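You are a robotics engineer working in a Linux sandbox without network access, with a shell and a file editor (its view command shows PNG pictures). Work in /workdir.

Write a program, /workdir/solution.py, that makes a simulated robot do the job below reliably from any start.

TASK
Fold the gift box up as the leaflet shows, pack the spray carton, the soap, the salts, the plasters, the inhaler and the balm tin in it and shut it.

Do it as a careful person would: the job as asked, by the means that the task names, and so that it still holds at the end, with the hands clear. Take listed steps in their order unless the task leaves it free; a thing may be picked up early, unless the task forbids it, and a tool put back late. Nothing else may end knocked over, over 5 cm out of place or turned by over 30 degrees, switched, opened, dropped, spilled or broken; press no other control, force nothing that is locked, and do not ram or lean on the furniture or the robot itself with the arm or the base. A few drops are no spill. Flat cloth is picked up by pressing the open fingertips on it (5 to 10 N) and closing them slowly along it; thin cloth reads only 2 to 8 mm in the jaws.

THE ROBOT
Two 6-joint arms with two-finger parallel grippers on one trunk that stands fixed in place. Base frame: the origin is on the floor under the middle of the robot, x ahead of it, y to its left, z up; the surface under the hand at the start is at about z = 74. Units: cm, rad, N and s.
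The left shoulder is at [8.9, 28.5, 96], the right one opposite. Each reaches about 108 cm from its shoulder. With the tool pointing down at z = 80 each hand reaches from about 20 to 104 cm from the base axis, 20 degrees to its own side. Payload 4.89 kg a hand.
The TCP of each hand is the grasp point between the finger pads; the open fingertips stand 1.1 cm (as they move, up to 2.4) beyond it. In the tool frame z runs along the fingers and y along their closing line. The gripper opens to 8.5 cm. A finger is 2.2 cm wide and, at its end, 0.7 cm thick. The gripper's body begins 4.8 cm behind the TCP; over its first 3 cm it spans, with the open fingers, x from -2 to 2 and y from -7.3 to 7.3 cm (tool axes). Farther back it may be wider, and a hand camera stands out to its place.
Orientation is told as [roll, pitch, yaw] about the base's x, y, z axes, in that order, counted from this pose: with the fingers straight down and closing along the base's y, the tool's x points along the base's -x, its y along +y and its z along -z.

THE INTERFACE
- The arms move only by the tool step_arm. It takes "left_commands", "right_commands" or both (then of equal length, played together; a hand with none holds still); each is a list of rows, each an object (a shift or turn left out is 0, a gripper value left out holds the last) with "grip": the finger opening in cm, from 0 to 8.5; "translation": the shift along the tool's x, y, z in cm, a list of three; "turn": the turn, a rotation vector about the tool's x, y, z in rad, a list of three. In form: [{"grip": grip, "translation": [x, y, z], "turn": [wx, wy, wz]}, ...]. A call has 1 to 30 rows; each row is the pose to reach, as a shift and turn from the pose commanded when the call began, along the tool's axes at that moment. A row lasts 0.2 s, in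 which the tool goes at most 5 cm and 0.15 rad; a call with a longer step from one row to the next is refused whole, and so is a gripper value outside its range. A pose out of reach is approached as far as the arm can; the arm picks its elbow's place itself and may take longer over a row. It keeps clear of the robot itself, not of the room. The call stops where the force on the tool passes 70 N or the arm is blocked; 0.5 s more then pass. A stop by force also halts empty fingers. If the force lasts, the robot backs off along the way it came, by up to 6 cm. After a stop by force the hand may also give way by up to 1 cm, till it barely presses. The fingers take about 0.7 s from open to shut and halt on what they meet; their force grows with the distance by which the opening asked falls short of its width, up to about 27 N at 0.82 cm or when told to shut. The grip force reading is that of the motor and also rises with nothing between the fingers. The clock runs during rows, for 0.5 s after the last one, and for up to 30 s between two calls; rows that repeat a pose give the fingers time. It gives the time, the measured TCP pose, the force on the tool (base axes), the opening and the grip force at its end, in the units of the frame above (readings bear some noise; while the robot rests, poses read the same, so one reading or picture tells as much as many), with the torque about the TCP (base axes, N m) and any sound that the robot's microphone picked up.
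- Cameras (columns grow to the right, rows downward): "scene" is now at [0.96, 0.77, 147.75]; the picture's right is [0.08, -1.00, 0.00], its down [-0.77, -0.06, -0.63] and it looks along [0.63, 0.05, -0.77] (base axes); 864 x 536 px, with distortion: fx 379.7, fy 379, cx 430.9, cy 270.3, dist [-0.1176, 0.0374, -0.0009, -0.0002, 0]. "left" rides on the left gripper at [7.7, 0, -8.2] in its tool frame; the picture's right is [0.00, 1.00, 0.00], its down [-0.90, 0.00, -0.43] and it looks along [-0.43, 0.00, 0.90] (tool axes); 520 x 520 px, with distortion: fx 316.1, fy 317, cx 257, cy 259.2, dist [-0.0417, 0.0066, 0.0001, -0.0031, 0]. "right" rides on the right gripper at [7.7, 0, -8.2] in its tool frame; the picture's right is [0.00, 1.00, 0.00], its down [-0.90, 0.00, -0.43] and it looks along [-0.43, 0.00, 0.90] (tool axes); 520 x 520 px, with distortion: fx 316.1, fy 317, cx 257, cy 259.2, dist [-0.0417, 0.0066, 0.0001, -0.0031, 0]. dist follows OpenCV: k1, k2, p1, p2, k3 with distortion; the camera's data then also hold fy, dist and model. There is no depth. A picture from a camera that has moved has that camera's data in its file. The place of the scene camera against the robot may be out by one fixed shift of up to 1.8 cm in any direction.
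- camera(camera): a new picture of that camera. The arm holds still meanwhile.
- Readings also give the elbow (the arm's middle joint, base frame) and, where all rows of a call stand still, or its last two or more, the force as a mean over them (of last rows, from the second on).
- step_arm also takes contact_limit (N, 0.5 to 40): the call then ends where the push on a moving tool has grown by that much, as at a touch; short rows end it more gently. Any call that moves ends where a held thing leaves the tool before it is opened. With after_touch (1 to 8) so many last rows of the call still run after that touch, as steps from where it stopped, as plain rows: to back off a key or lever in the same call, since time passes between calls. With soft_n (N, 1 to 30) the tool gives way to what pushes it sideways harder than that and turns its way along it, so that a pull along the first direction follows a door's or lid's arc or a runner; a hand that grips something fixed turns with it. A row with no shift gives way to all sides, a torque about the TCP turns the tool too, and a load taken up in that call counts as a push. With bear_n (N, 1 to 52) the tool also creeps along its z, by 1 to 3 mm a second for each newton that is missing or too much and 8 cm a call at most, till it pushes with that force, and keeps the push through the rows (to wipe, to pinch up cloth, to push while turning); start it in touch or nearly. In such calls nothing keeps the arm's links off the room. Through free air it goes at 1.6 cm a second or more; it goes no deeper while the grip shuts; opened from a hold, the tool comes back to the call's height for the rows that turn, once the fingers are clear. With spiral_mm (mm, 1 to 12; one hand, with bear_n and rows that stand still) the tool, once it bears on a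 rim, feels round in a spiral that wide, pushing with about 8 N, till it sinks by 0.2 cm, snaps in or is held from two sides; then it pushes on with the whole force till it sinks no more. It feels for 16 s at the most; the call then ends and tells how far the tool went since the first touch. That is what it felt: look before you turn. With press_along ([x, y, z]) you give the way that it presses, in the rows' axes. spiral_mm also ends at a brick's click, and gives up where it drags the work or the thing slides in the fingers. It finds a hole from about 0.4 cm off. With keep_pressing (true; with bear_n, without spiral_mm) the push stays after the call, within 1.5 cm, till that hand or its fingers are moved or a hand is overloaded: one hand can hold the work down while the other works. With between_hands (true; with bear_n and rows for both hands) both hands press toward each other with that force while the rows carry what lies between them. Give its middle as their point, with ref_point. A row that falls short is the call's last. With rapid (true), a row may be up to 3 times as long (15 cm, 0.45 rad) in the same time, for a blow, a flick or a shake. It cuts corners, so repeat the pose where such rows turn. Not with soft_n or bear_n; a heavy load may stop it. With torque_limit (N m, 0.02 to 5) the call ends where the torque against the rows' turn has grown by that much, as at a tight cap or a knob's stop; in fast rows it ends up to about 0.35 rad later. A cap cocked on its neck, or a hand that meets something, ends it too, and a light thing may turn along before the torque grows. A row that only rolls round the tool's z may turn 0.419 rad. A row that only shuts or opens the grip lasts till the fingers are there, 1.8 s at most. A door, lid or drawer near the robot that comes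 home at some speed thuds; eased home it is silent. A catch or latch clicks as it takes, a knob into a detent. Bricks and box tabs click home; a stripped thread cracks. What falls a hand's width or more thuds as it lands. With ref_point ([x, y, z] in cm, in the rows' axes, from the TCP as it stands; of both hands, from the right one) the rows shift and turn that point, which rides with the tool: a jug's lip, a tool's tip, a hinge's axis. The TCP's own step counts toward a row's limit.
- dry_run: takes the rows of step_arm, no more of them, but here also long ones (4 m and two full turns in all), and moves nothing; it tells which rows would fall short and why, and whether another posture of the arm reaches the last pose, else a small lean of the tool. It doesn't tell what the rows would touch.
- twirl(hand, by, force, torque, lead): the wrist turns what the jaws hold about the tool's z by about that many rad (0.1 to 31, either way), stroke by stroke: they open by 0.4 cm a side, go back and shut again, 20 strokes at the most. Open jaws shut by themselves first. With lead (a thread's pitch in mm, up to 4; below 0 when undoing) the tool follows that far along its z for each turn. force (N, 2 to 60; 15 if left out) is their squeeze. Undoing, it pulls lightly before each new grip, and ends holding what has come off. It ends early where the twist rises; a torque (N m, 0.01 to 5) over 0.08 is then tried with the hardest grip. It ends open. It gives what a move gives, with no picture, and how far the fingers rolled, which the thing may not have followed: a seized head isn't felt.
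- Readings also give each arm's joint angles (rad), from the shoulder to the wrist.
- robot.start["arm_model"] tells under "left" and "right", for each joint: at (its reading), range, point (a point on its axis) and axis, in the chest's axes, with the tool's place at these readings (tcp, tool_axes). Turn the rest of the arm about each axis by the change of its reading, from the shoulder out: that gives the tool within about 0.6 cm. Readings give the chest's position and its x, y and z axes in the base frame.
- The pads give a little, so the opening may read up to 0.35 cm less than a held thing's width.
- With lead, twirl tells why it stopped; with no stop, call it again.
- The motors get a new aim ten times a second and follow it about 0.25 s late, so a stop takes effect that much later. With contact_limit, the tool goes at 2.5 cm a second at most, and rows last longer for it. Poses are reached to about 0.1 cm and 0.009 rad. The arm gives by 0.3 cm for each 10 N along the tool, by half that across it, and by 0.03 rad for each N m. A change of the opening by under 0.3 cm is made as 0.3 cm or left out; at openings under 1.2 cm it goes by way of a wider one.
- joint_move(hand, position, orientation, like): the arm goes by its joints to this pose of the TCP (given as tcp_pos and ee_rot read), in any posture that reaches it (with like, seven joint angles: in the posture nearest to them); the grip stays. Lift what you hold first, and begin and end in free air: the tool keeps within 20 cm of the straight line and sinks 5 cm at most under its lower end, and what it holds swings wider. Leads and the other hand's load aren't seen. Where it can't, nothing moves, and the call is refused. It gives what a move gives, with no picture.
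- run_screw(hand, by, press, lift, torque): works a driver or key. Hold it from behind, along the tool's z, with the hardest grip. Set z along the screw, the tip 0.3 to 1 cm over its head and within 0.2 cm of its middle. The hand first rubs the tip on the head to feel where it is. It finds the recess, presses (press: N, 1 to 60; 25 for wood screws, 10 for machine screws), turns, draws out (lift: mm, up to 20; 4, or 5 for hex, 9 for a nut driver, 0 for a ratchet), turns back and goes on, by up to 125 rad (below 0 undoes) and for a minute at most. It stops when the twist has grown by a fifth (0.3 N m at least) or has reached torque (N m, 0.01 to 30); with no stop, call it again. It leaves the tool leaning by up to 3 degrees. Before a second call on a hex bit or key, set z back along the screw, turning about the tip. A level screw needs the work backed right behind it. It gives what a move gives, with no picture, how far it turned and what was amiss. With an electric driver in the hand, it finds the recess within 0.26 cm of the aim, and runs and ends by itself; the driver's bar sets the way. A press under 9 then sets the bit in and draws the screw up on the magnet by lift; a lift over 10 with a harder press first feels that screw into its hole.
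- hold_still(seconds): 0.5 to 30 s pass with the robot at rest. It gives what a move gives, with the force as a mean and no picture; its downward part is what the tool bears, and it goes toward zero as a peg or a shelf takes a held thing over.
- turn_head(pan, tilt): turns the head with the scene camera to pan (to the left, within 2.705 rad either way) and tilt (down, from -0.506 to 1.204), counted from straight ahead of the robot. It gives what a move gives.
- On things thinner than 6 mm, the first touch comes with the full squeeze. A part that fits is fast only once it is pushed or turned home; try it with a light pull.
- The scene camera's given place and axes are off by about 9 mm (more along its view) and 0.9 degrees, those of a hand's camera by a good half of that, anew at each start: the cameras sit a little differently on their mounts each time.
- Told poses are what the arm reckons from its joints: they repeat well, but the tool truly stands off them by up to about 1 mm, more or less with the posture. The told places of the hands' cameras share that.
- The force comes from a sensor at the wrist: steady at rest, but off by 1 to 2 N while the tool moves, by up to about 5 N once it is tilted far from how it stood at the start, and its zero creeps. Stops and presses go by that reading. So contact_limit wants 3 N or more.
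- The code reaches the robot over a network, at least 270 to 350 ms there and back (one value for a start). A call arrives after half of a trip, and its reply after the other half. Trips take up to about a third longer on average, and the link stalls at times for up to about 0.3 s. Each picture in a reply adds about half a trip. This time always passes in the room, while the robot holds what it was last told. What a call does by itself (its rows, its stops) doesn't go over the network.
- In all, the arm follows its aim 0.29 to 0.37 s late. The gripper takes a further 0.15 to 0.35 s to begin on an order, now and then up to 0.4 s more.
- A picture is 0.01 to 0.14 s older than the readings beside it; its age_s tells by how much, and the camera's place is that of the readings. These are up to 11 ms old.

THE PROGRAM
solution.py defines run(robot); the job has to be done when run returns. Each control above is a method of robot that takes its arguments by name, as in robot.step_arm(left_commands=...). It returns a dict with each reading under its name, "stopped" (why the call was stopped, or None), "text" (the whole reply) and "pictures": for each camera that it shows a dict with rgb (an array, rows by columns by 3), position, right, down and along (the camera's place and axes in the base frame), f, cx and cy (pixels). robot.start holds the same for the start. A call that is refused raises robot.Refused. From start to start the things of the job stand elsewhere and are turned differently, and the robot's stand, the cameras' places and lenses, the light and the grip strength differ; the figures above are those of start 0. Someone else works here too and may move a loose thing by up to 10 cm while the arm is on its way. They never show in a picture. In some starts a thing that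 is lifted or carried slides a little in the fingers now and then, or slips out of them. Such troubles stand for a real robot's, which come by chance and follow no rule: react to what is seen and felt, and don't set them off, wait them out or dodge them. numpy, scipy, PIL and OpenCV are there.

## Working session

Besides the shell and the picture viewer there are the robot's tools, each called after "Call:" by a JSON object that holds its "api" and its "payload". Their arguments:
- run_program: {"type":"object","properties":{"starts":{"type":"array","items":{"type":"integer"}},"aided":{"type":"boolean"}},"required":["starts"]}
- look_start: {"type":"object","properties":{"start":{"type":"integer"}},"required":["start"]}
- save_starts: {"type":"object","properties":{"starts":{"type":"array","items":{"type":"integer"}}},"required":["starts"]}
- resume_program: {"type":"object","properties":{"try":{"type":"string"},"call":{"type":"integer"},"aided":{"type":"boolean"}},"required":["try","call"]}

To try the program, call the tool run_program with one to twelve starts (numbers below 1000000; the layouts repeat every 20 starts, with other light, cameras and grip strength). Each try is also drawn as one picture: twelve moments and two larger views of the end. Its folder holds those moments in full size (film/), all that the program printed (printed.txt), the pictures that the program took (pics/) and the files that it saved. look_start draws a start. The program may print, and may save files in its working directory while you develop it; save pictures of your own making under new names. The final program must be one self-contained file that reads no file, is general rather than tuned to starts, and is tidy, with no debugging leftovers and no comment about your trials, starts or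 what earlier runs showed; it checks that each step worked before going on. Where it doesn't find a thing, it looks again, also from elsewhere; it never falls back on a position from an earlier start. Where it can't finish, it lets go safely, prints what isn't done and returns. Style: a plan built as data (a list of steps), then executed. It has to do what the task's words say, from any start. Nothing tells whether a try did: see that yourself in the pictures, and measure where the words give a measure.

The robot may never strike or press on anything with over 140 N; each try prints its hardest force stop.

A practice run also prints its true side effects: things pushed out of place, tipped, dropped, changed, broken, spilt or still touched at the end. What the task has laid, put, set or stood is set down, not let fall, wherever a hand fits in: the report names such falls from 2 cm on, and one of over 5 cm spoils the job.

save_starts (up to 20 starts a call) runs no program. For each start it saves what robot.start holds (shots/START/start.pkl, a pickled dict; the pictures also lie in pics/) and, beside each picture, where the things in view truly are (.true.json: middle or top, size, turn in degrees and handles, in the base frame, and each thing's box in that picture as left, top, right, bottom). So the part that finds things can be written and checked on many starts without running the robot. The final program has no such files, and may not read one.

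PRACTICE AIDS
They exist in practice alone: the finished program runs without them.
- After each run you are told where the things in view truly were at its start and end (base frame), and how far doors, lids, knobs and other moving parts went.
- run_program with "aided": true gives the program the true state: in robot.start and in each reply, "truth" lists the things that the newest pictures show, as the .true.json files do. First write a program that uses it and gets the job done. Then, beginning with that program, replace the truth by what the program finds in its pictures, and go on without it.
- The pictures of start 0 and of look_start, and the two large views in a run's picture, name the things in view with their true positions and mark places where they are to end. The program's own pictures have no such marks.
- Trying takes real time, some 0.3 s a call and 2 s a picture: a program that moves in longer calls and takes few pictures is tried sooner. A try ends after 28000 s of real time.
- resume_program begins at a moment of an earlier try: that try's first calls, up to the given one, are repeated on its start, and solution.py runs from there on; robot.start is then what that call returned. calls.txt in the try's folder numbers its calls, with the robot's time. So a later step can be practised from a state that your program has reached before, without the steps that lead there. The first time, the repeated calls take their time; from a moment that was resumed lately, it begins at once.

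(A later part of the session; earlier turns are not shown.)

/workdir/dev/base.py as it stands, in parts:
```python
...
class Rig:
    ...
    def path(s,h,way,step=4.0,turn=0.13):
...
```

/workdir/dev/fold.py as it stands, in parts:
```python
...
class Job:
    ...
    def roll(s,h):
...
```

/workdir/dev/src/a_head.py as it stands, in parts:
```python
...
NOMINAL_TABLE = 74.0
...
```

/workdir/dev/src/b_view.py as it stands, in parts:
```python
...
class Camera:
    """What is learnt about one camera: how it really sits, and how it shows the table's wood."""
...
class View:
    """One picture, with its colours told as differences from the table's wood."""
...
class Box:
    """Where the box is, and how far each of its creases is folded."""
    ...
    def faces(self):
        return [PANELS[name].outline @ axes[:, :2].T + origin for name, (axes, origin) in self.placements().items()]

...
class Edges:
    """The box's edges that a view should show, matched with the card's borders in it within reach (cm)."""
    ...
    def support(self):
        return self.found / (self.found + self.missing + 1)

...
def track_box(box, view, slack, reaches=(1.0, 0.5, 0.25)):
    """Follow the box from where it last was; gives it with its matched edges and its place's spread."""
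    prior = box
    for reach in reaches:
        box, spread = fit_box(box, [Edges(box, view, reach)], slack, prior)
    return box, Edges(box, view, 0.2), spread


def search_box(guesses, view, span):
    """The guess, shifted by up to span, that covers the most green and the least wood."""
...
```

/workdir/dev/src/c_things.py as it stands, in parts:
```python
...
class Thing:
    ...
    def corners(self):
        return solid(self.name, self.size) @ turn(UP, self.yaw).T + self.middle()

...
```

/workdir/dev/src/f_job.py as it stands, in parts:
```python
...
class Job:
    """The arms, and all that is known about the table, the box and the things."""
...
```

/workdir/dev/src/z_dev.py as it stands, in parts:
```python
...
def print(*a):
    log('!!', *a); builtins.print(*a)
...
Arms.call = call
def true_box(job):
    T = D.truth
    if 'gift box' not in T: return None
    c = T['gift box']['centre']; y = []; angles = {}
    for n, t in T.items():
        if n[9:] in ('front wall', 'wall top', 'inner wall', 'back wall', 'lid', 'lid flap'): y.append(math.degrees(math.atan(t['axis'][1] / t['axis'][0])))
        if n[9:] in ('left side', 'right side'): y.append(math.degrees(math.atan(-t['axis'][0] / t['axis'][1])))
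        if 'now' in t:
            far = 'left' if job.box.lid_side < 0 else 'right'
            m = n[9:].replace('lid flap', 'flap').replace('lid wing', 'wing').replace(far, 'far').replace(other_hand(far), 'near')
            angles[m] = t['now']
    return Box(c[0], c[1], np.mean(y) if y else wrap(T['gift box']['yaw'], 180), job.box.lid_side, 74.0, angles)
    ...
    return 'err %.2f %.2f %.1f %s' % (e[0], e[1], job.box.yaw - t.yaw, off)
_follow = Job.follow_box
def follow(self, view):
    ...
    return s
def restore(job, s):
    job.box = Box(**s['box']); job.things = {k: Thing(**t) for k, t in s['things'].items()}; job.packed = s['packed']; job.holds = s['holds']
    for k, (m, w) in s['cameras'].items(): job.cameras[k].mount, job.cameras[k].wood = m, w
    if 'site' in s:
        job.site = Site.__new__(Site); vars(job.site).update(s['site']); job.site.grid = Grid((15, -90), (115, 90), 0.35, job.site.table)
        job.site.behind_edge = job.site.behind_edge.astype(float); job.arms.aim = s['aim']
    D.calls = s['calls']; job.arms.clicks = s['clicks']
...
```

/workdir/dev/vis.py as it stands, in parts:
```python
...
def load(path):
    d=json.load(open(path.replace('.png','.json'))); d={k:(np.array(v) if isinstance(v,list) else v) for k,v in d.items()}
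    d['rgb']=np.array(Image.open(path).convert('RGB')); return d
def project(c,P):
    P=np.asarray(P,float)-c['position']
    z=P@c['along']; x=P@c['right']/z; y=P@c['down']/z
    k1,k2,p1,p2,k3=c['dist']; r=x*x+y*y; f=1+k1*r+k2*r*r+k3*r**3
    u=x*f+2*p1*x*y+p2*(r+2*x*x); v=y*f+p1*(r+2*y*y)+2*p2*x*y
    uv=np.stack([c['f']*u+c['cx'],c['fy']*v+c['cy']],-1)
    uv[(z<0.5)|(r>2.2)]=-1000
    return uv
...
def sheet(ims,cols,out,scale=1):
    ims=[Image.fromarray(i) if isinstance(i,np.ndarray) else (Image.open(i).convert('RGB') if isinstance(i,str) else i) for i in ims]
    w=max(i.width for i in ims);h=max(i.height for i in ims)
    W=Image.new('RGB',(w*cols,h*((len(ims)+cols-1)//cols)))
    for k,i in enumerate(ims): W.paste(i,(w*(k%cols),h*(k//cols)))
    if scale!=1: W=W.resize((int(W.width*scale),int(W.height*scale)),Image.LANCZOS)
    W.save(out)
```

Call:
{"api": "run_program", "payload": {"starts": [2,7,11,17,19], "aided": true}}

```text
start 2: the program ran to its end; ended at 31 s after 17 calls; force stops 0; side effects: none; picture: runs/036_start2/film.png
truly, at the start (base frame, cm): gift box middle [46.7, -12.5, 74.1], turned 8.0 degrees; spray carton middle [40.3, 25.5, 75.6], turned -11.0 degrees; gift box inside top [46.7, -12.4, 74.3], turned 8.0 degrees; soap middle [39.4, 40.3, 75.0], turned -84.0 degrees; salts middle [61.8, 2.2, 75.1], turned 83.0 degrees; plasters middle [42.9, -36.3, 74.8], turned 16.0 degrees; inhaler middle [60.0, -40.9, 75.1], turned 116.0 degrees; balm tin middle [58.0, 33.3, 74.9], turned -60.0 degrees; gift box right front ear middle [60.0, -20.6, 74.1], turned to -0.0 degrees (shut 90.0, open 0.0); gift box inner wall middle [48.7, -27.4, 74.1], turned to 0.0 degrees (shut 90.0, open 0.0); gift box wall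 top middle [48.4, -24.8, 74.1], turned to -0.0 degrees (shut 90.0, open 0.0); gift box lid flap middle [43.1, 14.4, 74.1], turned to 0.0 degrees (shut 90.0, open 0.0); gift box right side middle [58.7, -10.9, 74.1], turned to 0.0 degrees (shut 90.0, open 0.0); gift box front wall middle [48.0, -22.0, 74.1], turned to -0.0 degrees (shut 90.0, open 0.0); gift box right lid wing middle [55.1, 7.7, 74.1], turned to 0.0 degrees (shut 90.0, open 0.0); box leaflet middle [75.8, -1.5, 87.3], turned -88.0 degrees
truly, at the end (base frame, cm): gift box middle [46.7, -12.5, 74.1], turned 8.0 degrees; spray carton middle [40.3, 25.5, 75.6], turned -11.0 degrees; gift box inside top [46.7, -12.4, 74.3], turned 8.0 degrees; soap middle [39.4, 40.3, 75.0], turned -84.0 degrees; salts middle [61.8, 2.2, 75.1], turned 83.0 degrees; plasters middle [42.9, -36.3, 74.8], turned 16.0 degrees; inhaler middle [60.0, -40.9, 75.1], turned 116.0 degrees; balm tin middle [58.0, 33.3, 74.9], turned -60.0 degrees; gift box lid middle [44.2, 5.9, 74.1], turned to -0.0 degrees (shut 90.0, open 0.0); gift box front wall middle [48.0, -22.0, 74.2], turned to 0.0 degrees (shut 90.0, open 0.0); gift box lid flap middle [43.1, 14.4, 74.1], turned to -0.0 degrees (shut 90.0, open 0.0); gift box right lid wing middle [55.1, 7.7, 74.1], turned to 0.0 degrees (shut 90.0, open 0.0); gift box wall top middle [48.4, -24.8, 74.2], turned to -0.0 degrees (shut 90.0, open 0.0); gift box left side middle [34.8, -14.2, 74.2], turned to 0.0 degrees (shut 90.0, open 0.0); gift box back wall middle [45.4, -3.1, 74.1], turned to 0.0 degrees (shut 90.0, open 0.0); gift box inner wall middle [48.7, -27.4, 74.2], turned to -0.0 degrees (shut 90.0, open 0.0)
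truly, parts that move: gift box right front ear turns from 90 (shut) to 0 (open) degrees: -0 at the start, -0 to -0 on the way, 0 at the end; gift box inner wall turns from 90 (shut) to 0 (open) degrees: 0 at the start, 0 to 0 on the way, -0 at the end; gift box wall top turns from 90 (shut) to 0 (open) degrees: -0 at the start, -0 to -0 on the way, -0 at the end; gift box lid flap turns from 90 (shut) to 0 (open) degrees: 0 at the start, 0 to 0 on the way, -0 at the end; gift box right side turns from 90 (shut) to 0 (open) degrees: 0 at the start, 0 to 0 on the way, 0 at the end; gift box front wall turns from 90 (shut) to 0 (open) degrees: -0 at the start, -0 to -0 on the way, 0 at the end; gift box right lid wing turns from 90 (shut) to 0 (open) degrees: 0 at the start, 0 to 0 on the way, 0 at the end; gift box lid turns from 90 (shut) to 0 (open) degrees: 0 at the start, 0 to 0 on the way, -0 at the end

start 7: the program ran to its end; ended at 117 s after 64 calls; force stops 0; side effects: none; picture: runs/036_start7/film.png
truly, at the start (base frame, cm): gift box middle [71.2, 5.7, 74.1], turned 156.0 degrees; spray carton middle [83.3, 33.4, 75.6], turned 7.0 degrees; gift box inside top [71.1, 5.6, 74.3], turned 156.0 degrees; soap middle [62.5, 38.1, 75.0], turned 31.0 degrees; salts middle [68.0, -30.3, 75.1], turned -134.0 degrees; plasters middle [82.1, -30.1, 74.8], turned 148.0 degrees; inhaler middle [59.3, -28.8, 75.1], turned 157.0 degrees; balm tin middle [71.1, 29.3, 74.9], turned -67.0 degrees; gift box lid flap middle [60.1, -19.2, 74.1], turned to 0.0 degrees (shut 90.0, open 0.0); gift box lid middle [63.6, -11.3, 74.1], turned to -0.0 degrees (shut 90.0, open 0.0); gift box right front ear middle [64.1, 19.5, 74.1], turned to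 -0.0 degrees (shut 90.0, open 0.0); gift box left lid wing middle [73.6, -16.1, 74.1], turned to 0.0 degrees (shut 90.0, open 0.0); gift box right lid wing middle [53.4, -7.1, 74.1], turned to 0.0 degrees (shut 90.0, open 0.0); gift box inner wall middle [77.3, 19.4, 74.1], turned to -0.0 degrees (shut 90.0, open 0.0); gift box wall top middle [76.2, 17.0, 74.1], turned to -0.0 degrees (shut 90.0, open 0.0); gift box front wall middle [75.1, 14.5, 74.1], turned to -0.0 degrees (shut 90.0, open 0.0)
truly, at the end (base frame, cm): gift box middle [71.2, 5.7, 74.1], turned 156.0 degrees; spray carton middle [83.3, 33.4, 75.6], turned 7.0 degrees; gift box inside top [71.1, 5.6, 74.3], turned 156.0 degrees; soap middle [62.5, 38.1, 75.0], turned 31.0 degrees; salts middle [68.0, -30.3, 75.1], turned -134.0 degrees; plasters middle [82.1, -30.1, 74.8], turned 148.0 degrees; inhaler middle [59.3, -28.8, 75.1], turned 157.0 degrees; balm tin middle [71.1, 29.3, 74.9], turned -67.0 degrees; gift box lid middle [63.6, -11.3, 74.2], turned to -0.0 degrees (shut 90.0, open 0.0); gift box front wall middle [75.1, 14.5, 74.2], turned to 0.0 degrees (shut 90.0, open 0.0); gift box lid flap middle [60.1, -19.2, 74.1], turned to 0.0 degrees (shut 90.0, open 0.0); gift box left lid wing middle [73.6, -16.1, 74.2], turned to 0.0 degrees (shut 90.0, open 0.0); gift box wall top middle [76.2, 17.0, 74.2], turned to -0.0 degrees (shut 90.0, open 0.0); gift box back wall middle [67.3, -3.0, 74.2], turned to 0.0 degrees (shut 90.0, open 0.0); gift box inner wall middle [77.3, 19.4, 74.2], turned to -0.0 degrees (shut 90.0, open 0.0); gift box right side middle [60.2, 10.6, 74.2], turned to 0.0 degrees (shut 90.0, open 0.0)
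truly, parts that move: gift box lid flap turns from 90 (shut) to 0 (open) degrees: 0 at the start, 0 to 0 on the way, 0 at the end; gift box lid turns from 90 (shut) to 0 (open) degrees: -0 at the start, -0 to -0 on the way, -0 at the end; gift box right front ear turns from 90 (shut) to 0 (open) degrees: -0 at the start, -0 to -0 on the way, 0 at the end; gift box left lid wing turns from 90 (shut) to 0 (open) degrees: 0 at the start, 0 to 0 on the way, 0 at the end; gift box right lid wing turns from 90 (shut) to 0 (open) degrees: 0 at the start, 0 to 0 on the way, 0 at the end; gift box inner wall turns from 90 (shut) to 0 (open) degrees: -0 at the start, -0 to -0 on the way, -0 at the end; gift box wall top turns from 90 (shut) to 0 (open) degrees: -0 at the start, -0 to -0 on the way, -0 at the end; gift box front wall turns from 90 (shut) to 0 (open) degrees: -0 at the start, -0 to -0 on the way, 0 at the end
find the blank and the things: the views of the blank do not agree
find the blank and the things: the views of the blank do not agree
find the blank and the things: the views of the blank do not agree
find the blank and the things: the views of the blank do not agree
Not done: find the blank and the things

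start 11: the program ran to its end; ended at 35 s after 28 calls; force stops 0; side effects: none; picture: runs/036_start11/film.png
truly, at the start (base frame, cm): gift box middle [51.2, -14.5, 74.1], turned 151.0 degrees; spray carton middle [59.4, 13.1, 75.6], turned 10.0 degrees; gift box inside top [51.1, -14.6, 74.3], turned 151.0 degrees; soap middle [46.2, 24.3, 75.0], turned 158.0 degrees; salts middle [57.1, -49.2, 75.1], turned 83.0 degrees; plasters middle [48.2, -53.5, 74.8], turned -82.0 degrees; inhaler middle [66.1, -35.7, 75.1], turned 77.0 degrees; balm tin middle [37.6, 5.6, 74.9], turned -97.0 degrees; box leaflet middle [79.5, -0.5, 87.3], turned -90.0 degrees; gift box left lid wing middle [51.6, -36.4, 74.1], turned to 0.0 degrees (shut 90.0, open 0.0); gift box lid flap middle [38.0, -38.2, 74.1], turned to 0.0 degrees (shut 90.0, open 0.0); gift box inner wall middle [58.5, -1.4, 74.1], turned to -0.0 degrees (shut 90.0, open 0.0); purple sample bottle middle [51.6, -64.0, 77.5], turned -78.0 degrees; gift box wall top middle [57.2, -3.7, 74.1], turned to -0.0 degrees (shut 90.0, open 0.0); yellow sample bottle middle [40.6, -65.0, 77.5], turned -105.0 degrees; gift box lid middle [42.1, -30.7, 74.1], turned to -0.0 degrees (shut 90.0, open 0.0)
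truly, at the end (base frame, cm): gift box middle [51.2, -14.5, 74.1], turned 151.0 degrees; spray carton middle [59.4, 13.1, 75.6], turned 10.0 degrees; gift box inside top [51.1, -14.6, 74.3], turned 151.0 degrees; soap middle [46.2, 24.3, 75.0], turned 158.0 degrees; salts middle [57.1, -49.2, 75.1], turned 83.0 degrees; plasters middle [48.2, -53.5, 74.8], turned -82.0 degrees; inhaler middle [66.1, -35.7, 75.1], turned 77.0 degrees; balm tin middle [37.6, 5.6, 74.9], turned -97.0 degrees; box leaflet middle [79.5, -0.5, 87.3], turned -90.0 degrees; gift box left lid wing middle [51.6, -36.4, 74.1], turned to 0.0 degrees (shut 90.0, open 0.0); gift box lid flap middle [38.0, -38.2, 74.1], turned to 0.0 degrees (shut 90.0, open 0.0); gift box inner wall middle [58.5, -1.4, 74.1], turned to -0.0 degrees (shut 90.0, open 0.0); purple sample bottle middle [51.6, -64.0, 77.5], turned -78.0 degrees; gift box wall top middle [57.2, -3.7, 74.1], turned to -0.0 degrees (shut 90.0, open 0.0); yellow sample bottle middle [40.6, -65.0, 77.5], turned -105.0 degrees; gift box lid middle [42.1, -30.7, 74.1], turned to -0.0 degrees (shut 90.0, open 0.0)
truly, parts that move: gift box left lid wing turns from 90 (shut) to 0 (open) degrees: 0 at the start, 0 to 0 on the way, 0 at the end; gift box lid flap turns from 90 (shut) to 0 (open) degrees: 0 at the start, 0 to 0 on the way, 0 at the end; gift box inner wall turns from 90 (shut) to 0 (open) degrees: -0 at the start, -0 to -0 on the way, -0 at the end; gift box wall top turns from 90 (shut) to 0 (open) degrees: -0 at the start, -0 to -0 on the way, -0 at the end; gift box lid turns from 90 (shut) to 0 (open) degrees: -0 at the start, -0 to -0 on the way, -0 at the end
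find the blank and the things: the blank is not to be seen
find the blank and the things: the blank is not to be seen
find the blank and the things: the blank is not to be seen
find the blank and the things: the blank is not to be seen
Not done: find the blank and the things

start 17: the program ran to its end; ended at 123 s after 64 calls; force stops 0; side effects: none; picture: runs/036_start17/film.png
truly, at the start (base frame, cm): gift box middle [54.7, -16.0, 74.1], turned -157.0 degrees; spray carton middle [43.6, 5.3, 75.6], turned -65.0 degrees; gift box inside top [54.8, -16.1, 74.3], turned -157.0 degrees; soap middle [47.0, 18.3, 75.0], turned -67.0 degrees; salts middle [63.9, -52.8, 75.1], turned 130.0 degrees; plasters middle [73.2, -48.0, 74.8], turned -129.0 degrees; inhaler middle [44.7, -52.5, 75.1], turned 139.0 degrees; balm tin middle [75.5, 22.5, 74.9], turned -76.0 degrees; gift box right lid wing middle [52.1, -37.7, 74.1], turned to 0.0 degrees (shut 90.0, open 0.0); gift box right back ear middle [47.4, -29.5, 74.1], turned to 0.0 degrees (shut 90.0, open 0.0); yellow sample bottle middle [50.6, -65.0, 77.5], turned -105.0 degrees; gift box lid flap middle [65.5, -41.0, 74.1], turned to 0.0 degrees (shut 90.0, open 0.0); gift box lid middle [62.1, -33.1, 74.1], turned to -0.0 degrees (shut 90.0, open 0.0); purple sample bottle middle [61.6, -64.0, 77.5], turned -78.0 degrees; gift box back wall middle [58.5, -24.8, 74.1], turned to -0.0 degrees (shut 90.0, open 0.0); gift box left front ear middle [61.9, -2.3, 74.1], turned to -0.0 degrees (shut 90.0, open 0.0)
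truly, at the end (base frame, cm): gift box middle [54.7, -16.0, 74.1], turned -157.0 degrees; spray carton middle [43.6, 5.3, 75.6], turned -65.0 degrees; gift box inside top [54.8, -16.1, 74.3], turned -157.0 degrees; soap middle [47.0, 18.3, 75.0], turned -67.0 degrees; salts middle [63.9, -52.8, 75.1], turned 130.0 degrees; plasters middle [73.2, -48.0, 74.8], turned -129.0 degrees; inhaler middle [44.7, -52.5, 75.1], turned 139.0 degrees; balm tin middle [75.5, 22.5, 74.9], turned -76.0 degrees; gift box lid middle [62.1, -33.1, 74.2], turned to -0.0 degrees (shut 90.0, open 0.0); gift box front wall middle [50.9, -7.2, 74.2], turned to 0.0 degrees (shut 90.0, open 0.0); gift box lid flap middle [65.5, -41.0, 74.1], turned to 0.0 degrees (shut 90.0, open 0.0); gift box left lid wing middle [72.3, -29.0, 74.2], turned to 0.0 degrees (shut 90.0, open 0.0); gift box wall top middle [49.8, -4.7, 74.2], turned to -0.0 degrees (shut 90.0, open 0.0); gift box back wall middle [58.5, -24.8, 74.2], turned to 0.0 degrees (shut 90.0, open 0.0); gift box inner wall middle [48.7, -2.2, 74.2], turned to -0.0 degrees (shut 90.0, open 0.0); gift box left side middle [65.8, -11.2, 74.2], turned to 0.0 degrees (shut 90.0, open 0.0)
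truly, parts that move: gift box right lid wing turns from 90 (shut) to 0 (open) degrees: 0 at the start, 0 to 0 on the way, 0 at the end; gift box right back ear turns from 90 (shut) to 0 (open) degrees: 0 at the start, 0 to 0 on the way, 0 at the end; gift box lid flap turns from 90 (shut) to 0 (open) degrees: 0 at the start, 0 to 0 on the way, 0 at the end; gift box lid turns from 90 (shut) to 0 (open) degrees: -0 at the start, -0 to -0 on the way, -0 at the end; gift box back wall turns from 90 (shut) to 0 (open) degrees: -0 at the start, -0 to -0 on the way, 0 at the end; gift box left front ear turns from 90 (shut) to 0 (open) degrees: -0 at the start, -0 to -0 on the way, 0 at the end; gift box front wall turns from 90 (shut) to 0 (open) degrees: -0 at the start, -0 to -0 on the way, 0 at the end; gift box wall top turns from 90 (shut) to 0 (open) degrees: -0 at the start, -0 to -0 on the way, -0 at the end
find the blank and the things: the views of the blank do not agree
find the blank and the things: the views of the blank do not agree
find the blank and the things: the views of the blank do not agree
find the blank and the things: the views of the blank do not agree
Not done: find the blank and the things

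start 19: the program ran to its end; ended at 124 s after 64 calls; force stops 0; side effects: none; picture: runs/036_start19/film.png
truly, at the start (base frame, cm): gift box middle [51.8, -1.6, 74.1], turned 18.0 degrees; spray carton middle [49.5, 32.3, 75.6], turned 177.0 degrees; gift box inside top [51.8, -1.5, 74.3], turned 18.0 degrees; soap middle [63.6, 20.2, 75.0], turned -66.0 degrees; salts middle [67.4, -25.1, 75.1], turned 74.0 degrees; plasters middle [57.6, -24.3, 74.8], turned 159.0 degrees; inhaler middle [46.8, -44.0, 75.1], turned -49.0 degrees; balm tin middle [67.2, 13.1, 74.9], turned 170.0 degrees; gift box right lid wing middle [56.5, 19.8, 74.1], turned to 0.0 degrees (shut 90.0, open 0.0); gift box inner wall middle [56.5, -15.9, 74.1], turned to 0.0 degrees (shut 90.0, open 0.0); gift box right back ear middle [60.4, 11.2, 74.1], turned to 0.0 degrees (shut 90.0, open 0.0); gift box wall top middle [55.6, -13.3, 74.1], turned to -0.0 degrees (shut 90.0, open 0.0); box leaflet middle [83.3, -12.8, 87.3], turned -91.0 degrees; gift box front wall middle [54.8, -10.7, 74.1], turned to -0.0 degrees (shut 90.0, open 0.0); wooden tray middle [55.0, 51.8, 75.5], turned -90.0 degrees; gift box left front ear middle [43.4, -14.6, 74.1], turned to -0.0 degrees (shut 90.0, open 0.0)
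truly, at the end (base frame, cm): gift box middle [51.8, -1.6, 74.1], turned 18.0 degrees; spray carton middle [49.5, 32.3, 75.6], turned 177.0 degrees; gift box inside top [51.8, -1.5, 74.3], turned 18.0 degrees; soap middle [63.6, 20.2, 75.0], turned -66.0 degrees; salts middle [67.4, -25.1, 75.1], turned 74.0 degrees; plasters middle [57.6, -24.3, 74.8], turned 159.0 degrees; inhaler middle [46.8, -44.0, 75.1], turned -49.0 degrees; balm tin middle [67.2, 13.1, 74.9], turned 170.0 degrees; gift box lid middle [46.1, 16.1, 74.2], turned to -0.0 degrees (shut 90.0, open 0.0); gift box front wall middle [54.8, -10.7, 74.2], turned to 0.0 degrees (shut 90.0, open 0.0); gift box lid flap middle [43.4, 24.3, 74.1], turned to 0.0 degrees (shut 90.0, open 0.0); gift box right lid wing middle [56.5, 19.8, 74.2], turned to 0.0 degrees (shut 90.0, open 0.0); gift box wall top middle [55.6, -13.3, 74.2], turned to -0.0 degrees (shut 90.0, open 0.0); gift box back wall middle [48.9, 7.5, 74.2], turned to 0.0 degrees (shut 90.0, open 0.0); gift box inner wall middle [56.5, -15.9, 74.2], turned to -0.0 degrees (shut 90.0, open 0.0); gift box left side middle [40.4, -5.3, 74.2], turned to 0.0 degrees (shut 90.0, open 0.0)
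truly, parts that move: gift box right lid wing turns from 90 (shut) to 0 (open) degrees: 0 at the start, 0 to 0 on the way, 0 at the end; gift box inner wall turns from 90 (shut) to 0 (open) degrees: 0 at the start, 0 to 0 on the way, -0 at the end; gift box right back ear turns from 90 (shut) to 0 (open) degrees: 0 at the start, 0 to 0 on the way, 0 at the end; gift box wall top turns from 90 (shut) to 0 (open) degrees: -0 at the start, -0 to -0 on the way, -0 at the end; gift box front wall turns from 90 (shut) to 0 (open) degrees: -0 at the start, -0 to -0 on the way, 0 at the end; gift box left front ear turns from 90 (shut) to 0 (open) degrees: -0 at the start, -0 to -0 on the way, 0 at the end; gift box lid turns from 90 (shut) to 0 (open) degrees: 0 at the start, 0 to 0 on the way, -0 at the end; gift box lid flap turns from 90 (shut) to 0 (open) degrees: 0 at the start, 0 to 0 on the way, 0 at the end
find the blank and the things: the views of the blank do not agree
find the blank and the things: the views of the blank do not agree
find the blank and the things: the views of the blank do not agree
find the blank and the things: the views of the blank do not agree
Not done: find the blank and the things
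```

```bash
cd /workdir/dev
cat > off.py <<'E'
import sys,pickle,json,time,glob,zlib
for f in sorted(glob.glob('/workdir/dev/src/[a-j]_*.py')): exec(compile(open(f).read(),f,'exec'))
_z=open('/workdir/dev/src/z_dev.py').read(); exec(_z[_z.index('def true_box'):_z.index('_follow =')]); exec(_z[_z.index('def restore'):_z.index('_init =')])
from vis import load,sheet
np.set_printoptions(suppress=True,precision=2,linewidth=200)
D=type('D',(),dict(truth={},calls=0))
def rdir(r): return sorted(glob.glob('/workdir/runs/%s*'%r),key=len)[0]
def looks(r):
    out=[]
    with open(rdir(r)+'/looks.pkl','rb') as f:
        while True:
            try: out.append(pickle.load(f))
            except EOFError: break
    for l in out: l['pic']=load(rdir(r)+'/pics/%03d_%s.png'%(l['call'],l['camera']))
    return out
def fake(state):
    j=Job.__new__(Job); j.cameras={'scene': Camera(1.5, 1.2), 'left': Camera(0.6, 0.6), 'right': Camera(0.6, 0.6)}; j.arms=type('A',(),{})(); j.site=None
    restore(j,state); return j
def state(r,k): return fake(pickle.loads(zlib.decompress(open(rdir(r)+'/state%02d.z'%k,'rb').read())))
def overlay(pic,view,box=None,edges=None,things=(),text='',s=1):
    im=cv2.resize((255*(pic['rgb']/255.)**0.8).astype(np.uint8),None,fx=s,fy=s,interpolation=cv2.INTER_CUBIC)
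    P=lambda p:np.round(((p+0.5)*s-0.5)*16).astype(np.int32)
    if box:
        for f in box.faces():
            q=view.project(np.vstack([np.linspace(a,b,8) for a,b in zip(f,np.roll(f,-1,0))]))
            for a,b in zip(q,q[1:]):
                if min(a.min(),b.min())>-900: cv2.line(im,P(a),P(b),(255,0,255),1,cv2.LINE_AA,4)
    if edges:
        for p in edges.target: cv2.circle(im,P(p),24,(255,255,0),-1,cv2.LINE_AA,4)
        for p in edges.missed if hasattr(edges,'missed') else (): cv2.circle(im,P(p),24,(255,0,0),-1,cv2.LINE_AA,4)
    for t in things:
        c=t if isinstance(t,np.ndarray) else t.corners()
        cv2.polylines(im,[P(cv2.convexHull(view.project(c).astype(np.float32))[:,0])],True,(0,255,255),1,cv2.LINE_AA,4)
    cv2.putText(im,text,(4,14),0,0.45,(255,255,255),1); return im
E
cat > t_sv.py <<'E'
from off import *
ims=[]
for r in sys.argv[1:]:
    L=looks(r); cams={'scene': Camera(1.5, 1.2), 'left': Camera(0.6, 0.6), 'right': Camera(0.6, 0.6)}
    guesses = [Box(60, 0, yaw, side, NOMINAL_TABLE, {}) for yaw in range(-60, 61, 4) for side in (1, -1)]
    v=View(L[0]['pic'],cams['scene']); b0=search_box(guesses, v, 28); box,_,_=track_box(b0, v, {}, (2.0, 1.2, 0.8)); e=Edges(box,v,0.8)
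    print(r,b0,box,e.found,e.missing, L[0]['truth']['gift box']['centre'])
    if L[1]['camera']=='scene': ims.append(overlay(L[0]['pic'],v,box,e)[:520,200:720]); continue
    for l in L[1:9]:
        v=View(l['pic'],cams[l['camera']]); b,e,_=track_box(search_box([box], v, 6), v, {}, (1.5, 0.8, 0.4))
        print('  %.2f %.2f %.2f'%(b.x,b.y,b.yaw),e.found,e.missing)
        if e.found>40 and e.support()>0.8: box=b
        if r==sys.argv[1]: ims.append(overlay(l['pic'],v,b,e))
sheet(ims,3,'/tmp/a.png',0.8)
E
python3 t_sv.py 036_start7 036_start11 036_start2; cat ../runs/036_start2/log.txt
```

```text
0 find the blank and the things: call 0 t 0
   table 73.95 err 0.07 -0.15 0.2  [ 0.82  2.46 -0.18 -0.69  0.83 -0.83] [-0.44  0.33 -0.07 -0.04  0.06 -0.12] [-0.11 -0.68  0.36 -0.36 -0.09 -0.33] []Traceback (most recent call last):
  File "/workdir/dev/t_sv.py", line 4, in <module>
    L=looks(r); cams={'scene': Camera(1.5, 1.2), 'left': Camera(0.6, 0.6), 'right': Camera(0.6, 0.6)}
  File "/workdir/dev/off.py", line 14, in looks
    for l in out: l['pic']=load(rdir(r)+'/pics/%03d_%s.png'%(l['call'],l['camera']))
                           ~~~~^^^^^^^^^^^^^^^^^^^^^^^^^^^^^^^^^^^^^^^^^^^^^^^^^^^^^
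  File "/workdir/dev/vis.py", line 4, in load
    d=json.load(open(path.replace('.png','.json'))); d={k:(np.array(v) if isinstance(v,list) else v) for k,v in d.items()}
                ~~~~^^^^^^^^^^^^^^^^^^^^^^^^^^^^^^
FileNotFoundError: [Errno 2] No such file or directory: '/workdir/runs/036_start7/pics/006_left.json'
```

View /tmp/a.png

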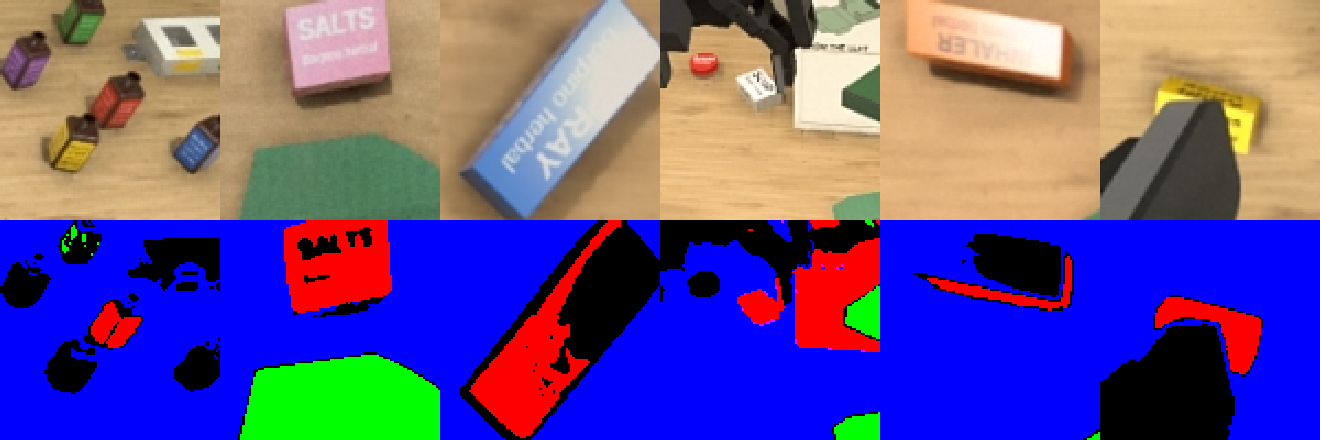

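```bash
cd /workdir/dev; ls ../runs/036_start7/pics | grep png | head -14 | xargs; head -20 ../runs/036_start7/calls.txt | xargs
```

```text
000_left.png 000_right.png 000_scene.png 001_scene.png 003_left.png 004_right.png 007_left.png 008_right.png 011_left.png 012_right.png 014_left.png 016_right.png 021_scene.png 023_left.png
1 0.2 s camera 2 3.2 s step_arm 3 3.5 s camera 4 4.1 s camera 5 8.4 s step_arm 6 8.7 s camera 7 9.3 s camera 8 15.6 s step_arm 9 15.8 s camera 10 16.4 s camera 11 20.3 s step_arm 12 20.6 s camera 13 21.1 s camera 14 23.3 s step_arm 15 27.2 s step_arm 16 29.1 s step_arm 17 29.9 s camera 18 32.4 s step_arm 19 32.7 s camera 20 33.3 s camera
```

```bash
cd /workdir/dev; python3 - <<'E'
s=open('off.py').read()
s=s.replace("""    for l in out: l['pic']=load(rdir(r)+'/pics/%03d_%s.png'%(l['call'],l['camera']))
""","""    fs=sorted(glob.glob(rdir(r)+'/pics/*.png'),key=lambda f:int(f.split('/')[-1].split('_')[0]))[-len(out):]
    for l,f in zip(out,fs): assert l['camera'] in f; l['pic']=load(f)
""")
open('off.py','w').write(s)
E
python3 t_sv.py 036_start7 036_start11 036_start2
```

```text
036_start7 Box(x=np.float64(71.2), y=np.float64(8.0), yaw=-24, lid_side=-1, table=74.0, angles={}) Box(x=np.float64(71.1206363429393), y=np.float64(7.849050754486632), yaw=np.float64(-24.418278691625147), lid_side=-1, table=74.0, angles={}) 232 1 [71.2, 5.7, 74.1]
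  71.29 5.60 -23.64 182 1
  71.00 6.52 -23.59 90 83
  71.33 5.64 -23.77 110 1
  71.87 5.96 -24.10 67 132
  71.10 6.00 -23.64 155 87
  71.10 6.46 -24.48 56 52
  71.19 5.64 -23.60 132 0
  70.97 6.51 -23.44 73 48
036_start11 Box(x=np.float64(52.0), y=np.float64(-14.399999999999999), yaw=-28, lid_side=-1, table=74.0, angles={}) Box(x=np.float64(51.99918996733478), y=np.float64(-14.345237067115821), yaw=np.float64(-28.306091635155134), lid_side=-1, table=74.0, angles={}) 150 83 [51.2, -14.5, 74.1]
036_start2 Box(x=np.float64(50.8), y=np.float64(-10.399999999999999), yaw=8, lid_side=1, table=74.0, angles={}) Box(x=np.float64(50.29717030934156), y=np.float64(-10.662731827062213), yaw=np.float64(6.967181674883545), lid_side=1, table=74.0, angles={}) 220 14 [46.7, -12.5, 74.1]
  46.27 -12.34 7.17 134 3
  47.18 -12.53 7.14 113 43
  46.09 -12.90 6.89 100 14
  46.47 -12.43 7.45 87 137
  46.97 -12.12 7.76 156 20
  47.11 -13.23 7.99 60 33
  46.23 -12.32 7.36 102 13
  47.33 -12.57 7.13 96 34
```

View /tmp/a.png

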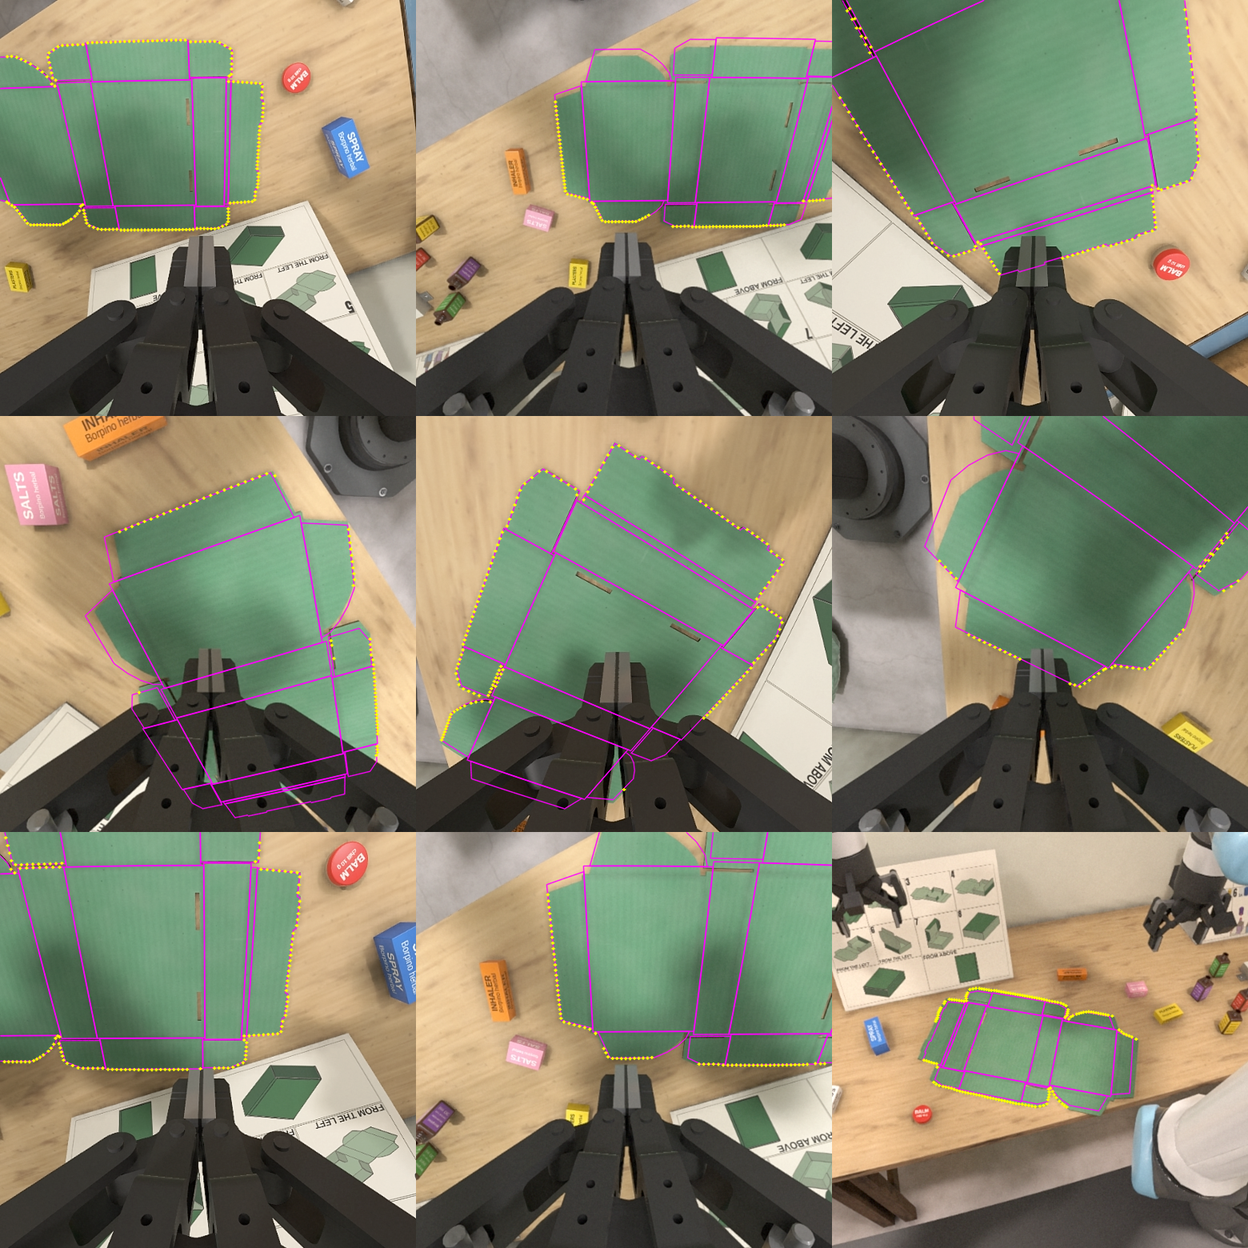

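```bash
cd /workdir/dev; cat > /tmp/q.py <<'E'
import sys; sys.path.insert(0,'/workdir/dev')
from off import *
L=looks('036_start11'); c=Camera(1.5,1.2); v=View(L[0]['pic'],c); print(c.wood)
print(v.red[300,545:570]); print(v.blue[300,545:570]); print(v.red[260,385:410]); print(v.red[285:300,550])
for n in range(20):
    s=pickle.load(open(f'../shots/{n}/start.pkl','rb')); o=[]
    for cam in ('scene','left','right'):
        c=Camera(1,1); v=View(s['pictures'][cam],c); m=(v.red<-0.22)&(abs(v.blue)<0.2); m=cv2.erode(m.astype(np.uint8),np.ones((7,7)))>0
        o+=[c.wood[:2],np.percentile(v.red[m],(50,97)) if m.any() else 0]
    print(n,*o)
E
python3 /tmp/q.py
```

```text
[ 0.26 -0.37  4.98]
[-0.59 -0.58 -0.57 -0.56 -0.56 -0.55 -0.54 -0.54 -0.54 -0.54 -0.53 -0.54 -0.54 -0.55 -0.56 -0.56 -0.56 -0.56 -0.56 -0.56 -0.57 -0.58 -0.58 -0.56 -0.56]
[0.03 0.03 0.03 0.04 0.04 0.06 0.06 0.05 0.05 0.06 0.06 0.05 0.04 0.04 0.05 0.05 0.05 0.04 0.04 0.04 0.04 0.02 0.03 0.04 0.04]
[-0.58 -0.59 -0.59 -0.59 -0.59 -0.59 -0.58 -0.58 -0.57 -0.57 -0.57 -0.57 -0.57 -0.56 -0.56 -0.57 -0.57 -0.57 -0.57 -0.56 -0.57 -0.58 -0.57 -0.56 -0.57]
[-0.6  -0.6  -0.61 -0.61 -0.61 -0.61 -0.61 -0.61 -0.61 -0.61 -0.61 -0.6  -0.59 -0.58 -0.56]
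0 [ 0.12 -0.29] [-0.59 -0.34] [ 0.22 -0.36] [-0.6  -0.55] [ 0.18 -0.32] [-0.6  -0.31]
1 [ 0.21 -0.36] [-0.56 -0.34] [ 0.2  -0.35] [-0.56 -0.29] [ 0.19 -0.39] [-0.57 -0.32]
2 [ 0.23 -0.35] [-0.58 -0.31] [ 0.2  -0.32] [-0.57 -0.3 ] [ 0.22 -0.36] [-0.58 -0.3 ]
3 [ 0.13 -0.28] [-0.59 -0.32] [ 0.16 -0.28] [-0.57 -0.28] [ 0.17 -0.29] [-0.56 -0.44]
4 [ 0.2  -0.29] [-0.58 -0.32] [ 0.2 -0.3] [-0.54 -0.3 ] [ 0.18 -0.3 ] [-0.59 -0.41]
5 [ 0.2  -0.32] [-0.58 -0.31] [ 0.19 -0.29] [-0.57 -0.52] [ 0.19 -0.32] [-0.59 -0.31]
6 [ 0.2  -0.32] [-0.58 -0.31] [ 0.17 -0.3 ] [-0.57 -0.3 ] [ 0.16 -0.34] [-0.59 -0.53]
7 [ 0.21 -0.34] [-0.58 -0.31] [ 0.19 -0.31] [-0.57 -0.29] [ 0.19 -0.33] [-0.58 -0.54]
8 [ 0.14 -0.35] [-0.59 -0.33] [ 0.19 -0.38] [-0.58 -0.34] [ 0.2  -0.39] [-0.59 -0.31]
9 [ 0.21 -0.36] [-0.58 -0.31] [ 0.2  -0.35] [-0.58 -0.28] [ 0.2  -0.37] [-0.59 -0.52]
10 [ 0.2  -0.34] [-0.59 -0.32] [ 0.18 -0.31] [-0.59 -0.52] [ 0.21 -0.32] [-0.58 -0.3 ]
11 [ 0.26 -0.37] [-0.57 -0.31] [ 0.22 -0.34] [-0.58 -0.27] [ 0.21 -0.36] [-0.59 -0.54]
12 [ 0.2  -0.32] [-0.58 -0.3 ] [ 0.17 -0.3 ] [-0.58 -0.31] [ 0.18 -0.33] [-0.59 -0.3 ]
13 [ 0.18 -0.35] [-0.58 -0.31] [ 0.16 -0.33] [-0.57 -0.3 ] [ 0.17 -0.34] [-0.57 -0.5 ]
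14 [ 0.2  -0.36] [-0.57 -0.31] [ 0.21 -0.37] [-0.58 -0.3 ] [ 0.24 -0.36] [-0.58 -0.31]
15 [ 0.21 -0.37] [-0.58 -0.31] [ 0.12 -0.31] [-0.58 -0.32] [ 0.19 -0.35] [-0.58 -0.35]
16 [ 0.23 -0.31] [-0.58 -0.31] [ 0.17 -0.26] [-0.57 -0.28] [ 0.17 -0.28] [-0.58 -0.3 ]
17 [ 0.18 -0.33] [-0.59 -0.32] [ 0.25 -0.35] [-0.58 -0.3 ] [ 0.19 -0.34] [-0.58 -0.51]
18 [ 0.15 -0.31] [-0.59 -0.47] [ 0.18 -0.29] [-0.57 -0.29] [ 0.22 -0.34] [-0.58 -0.54]
19 [ 0.19 -0.36] [-0.59 -0.34] [ 0.24 -0.39] [-0.58 -0.32] [ 0.24 -0.39] [-0.58 -0.3 ]
```

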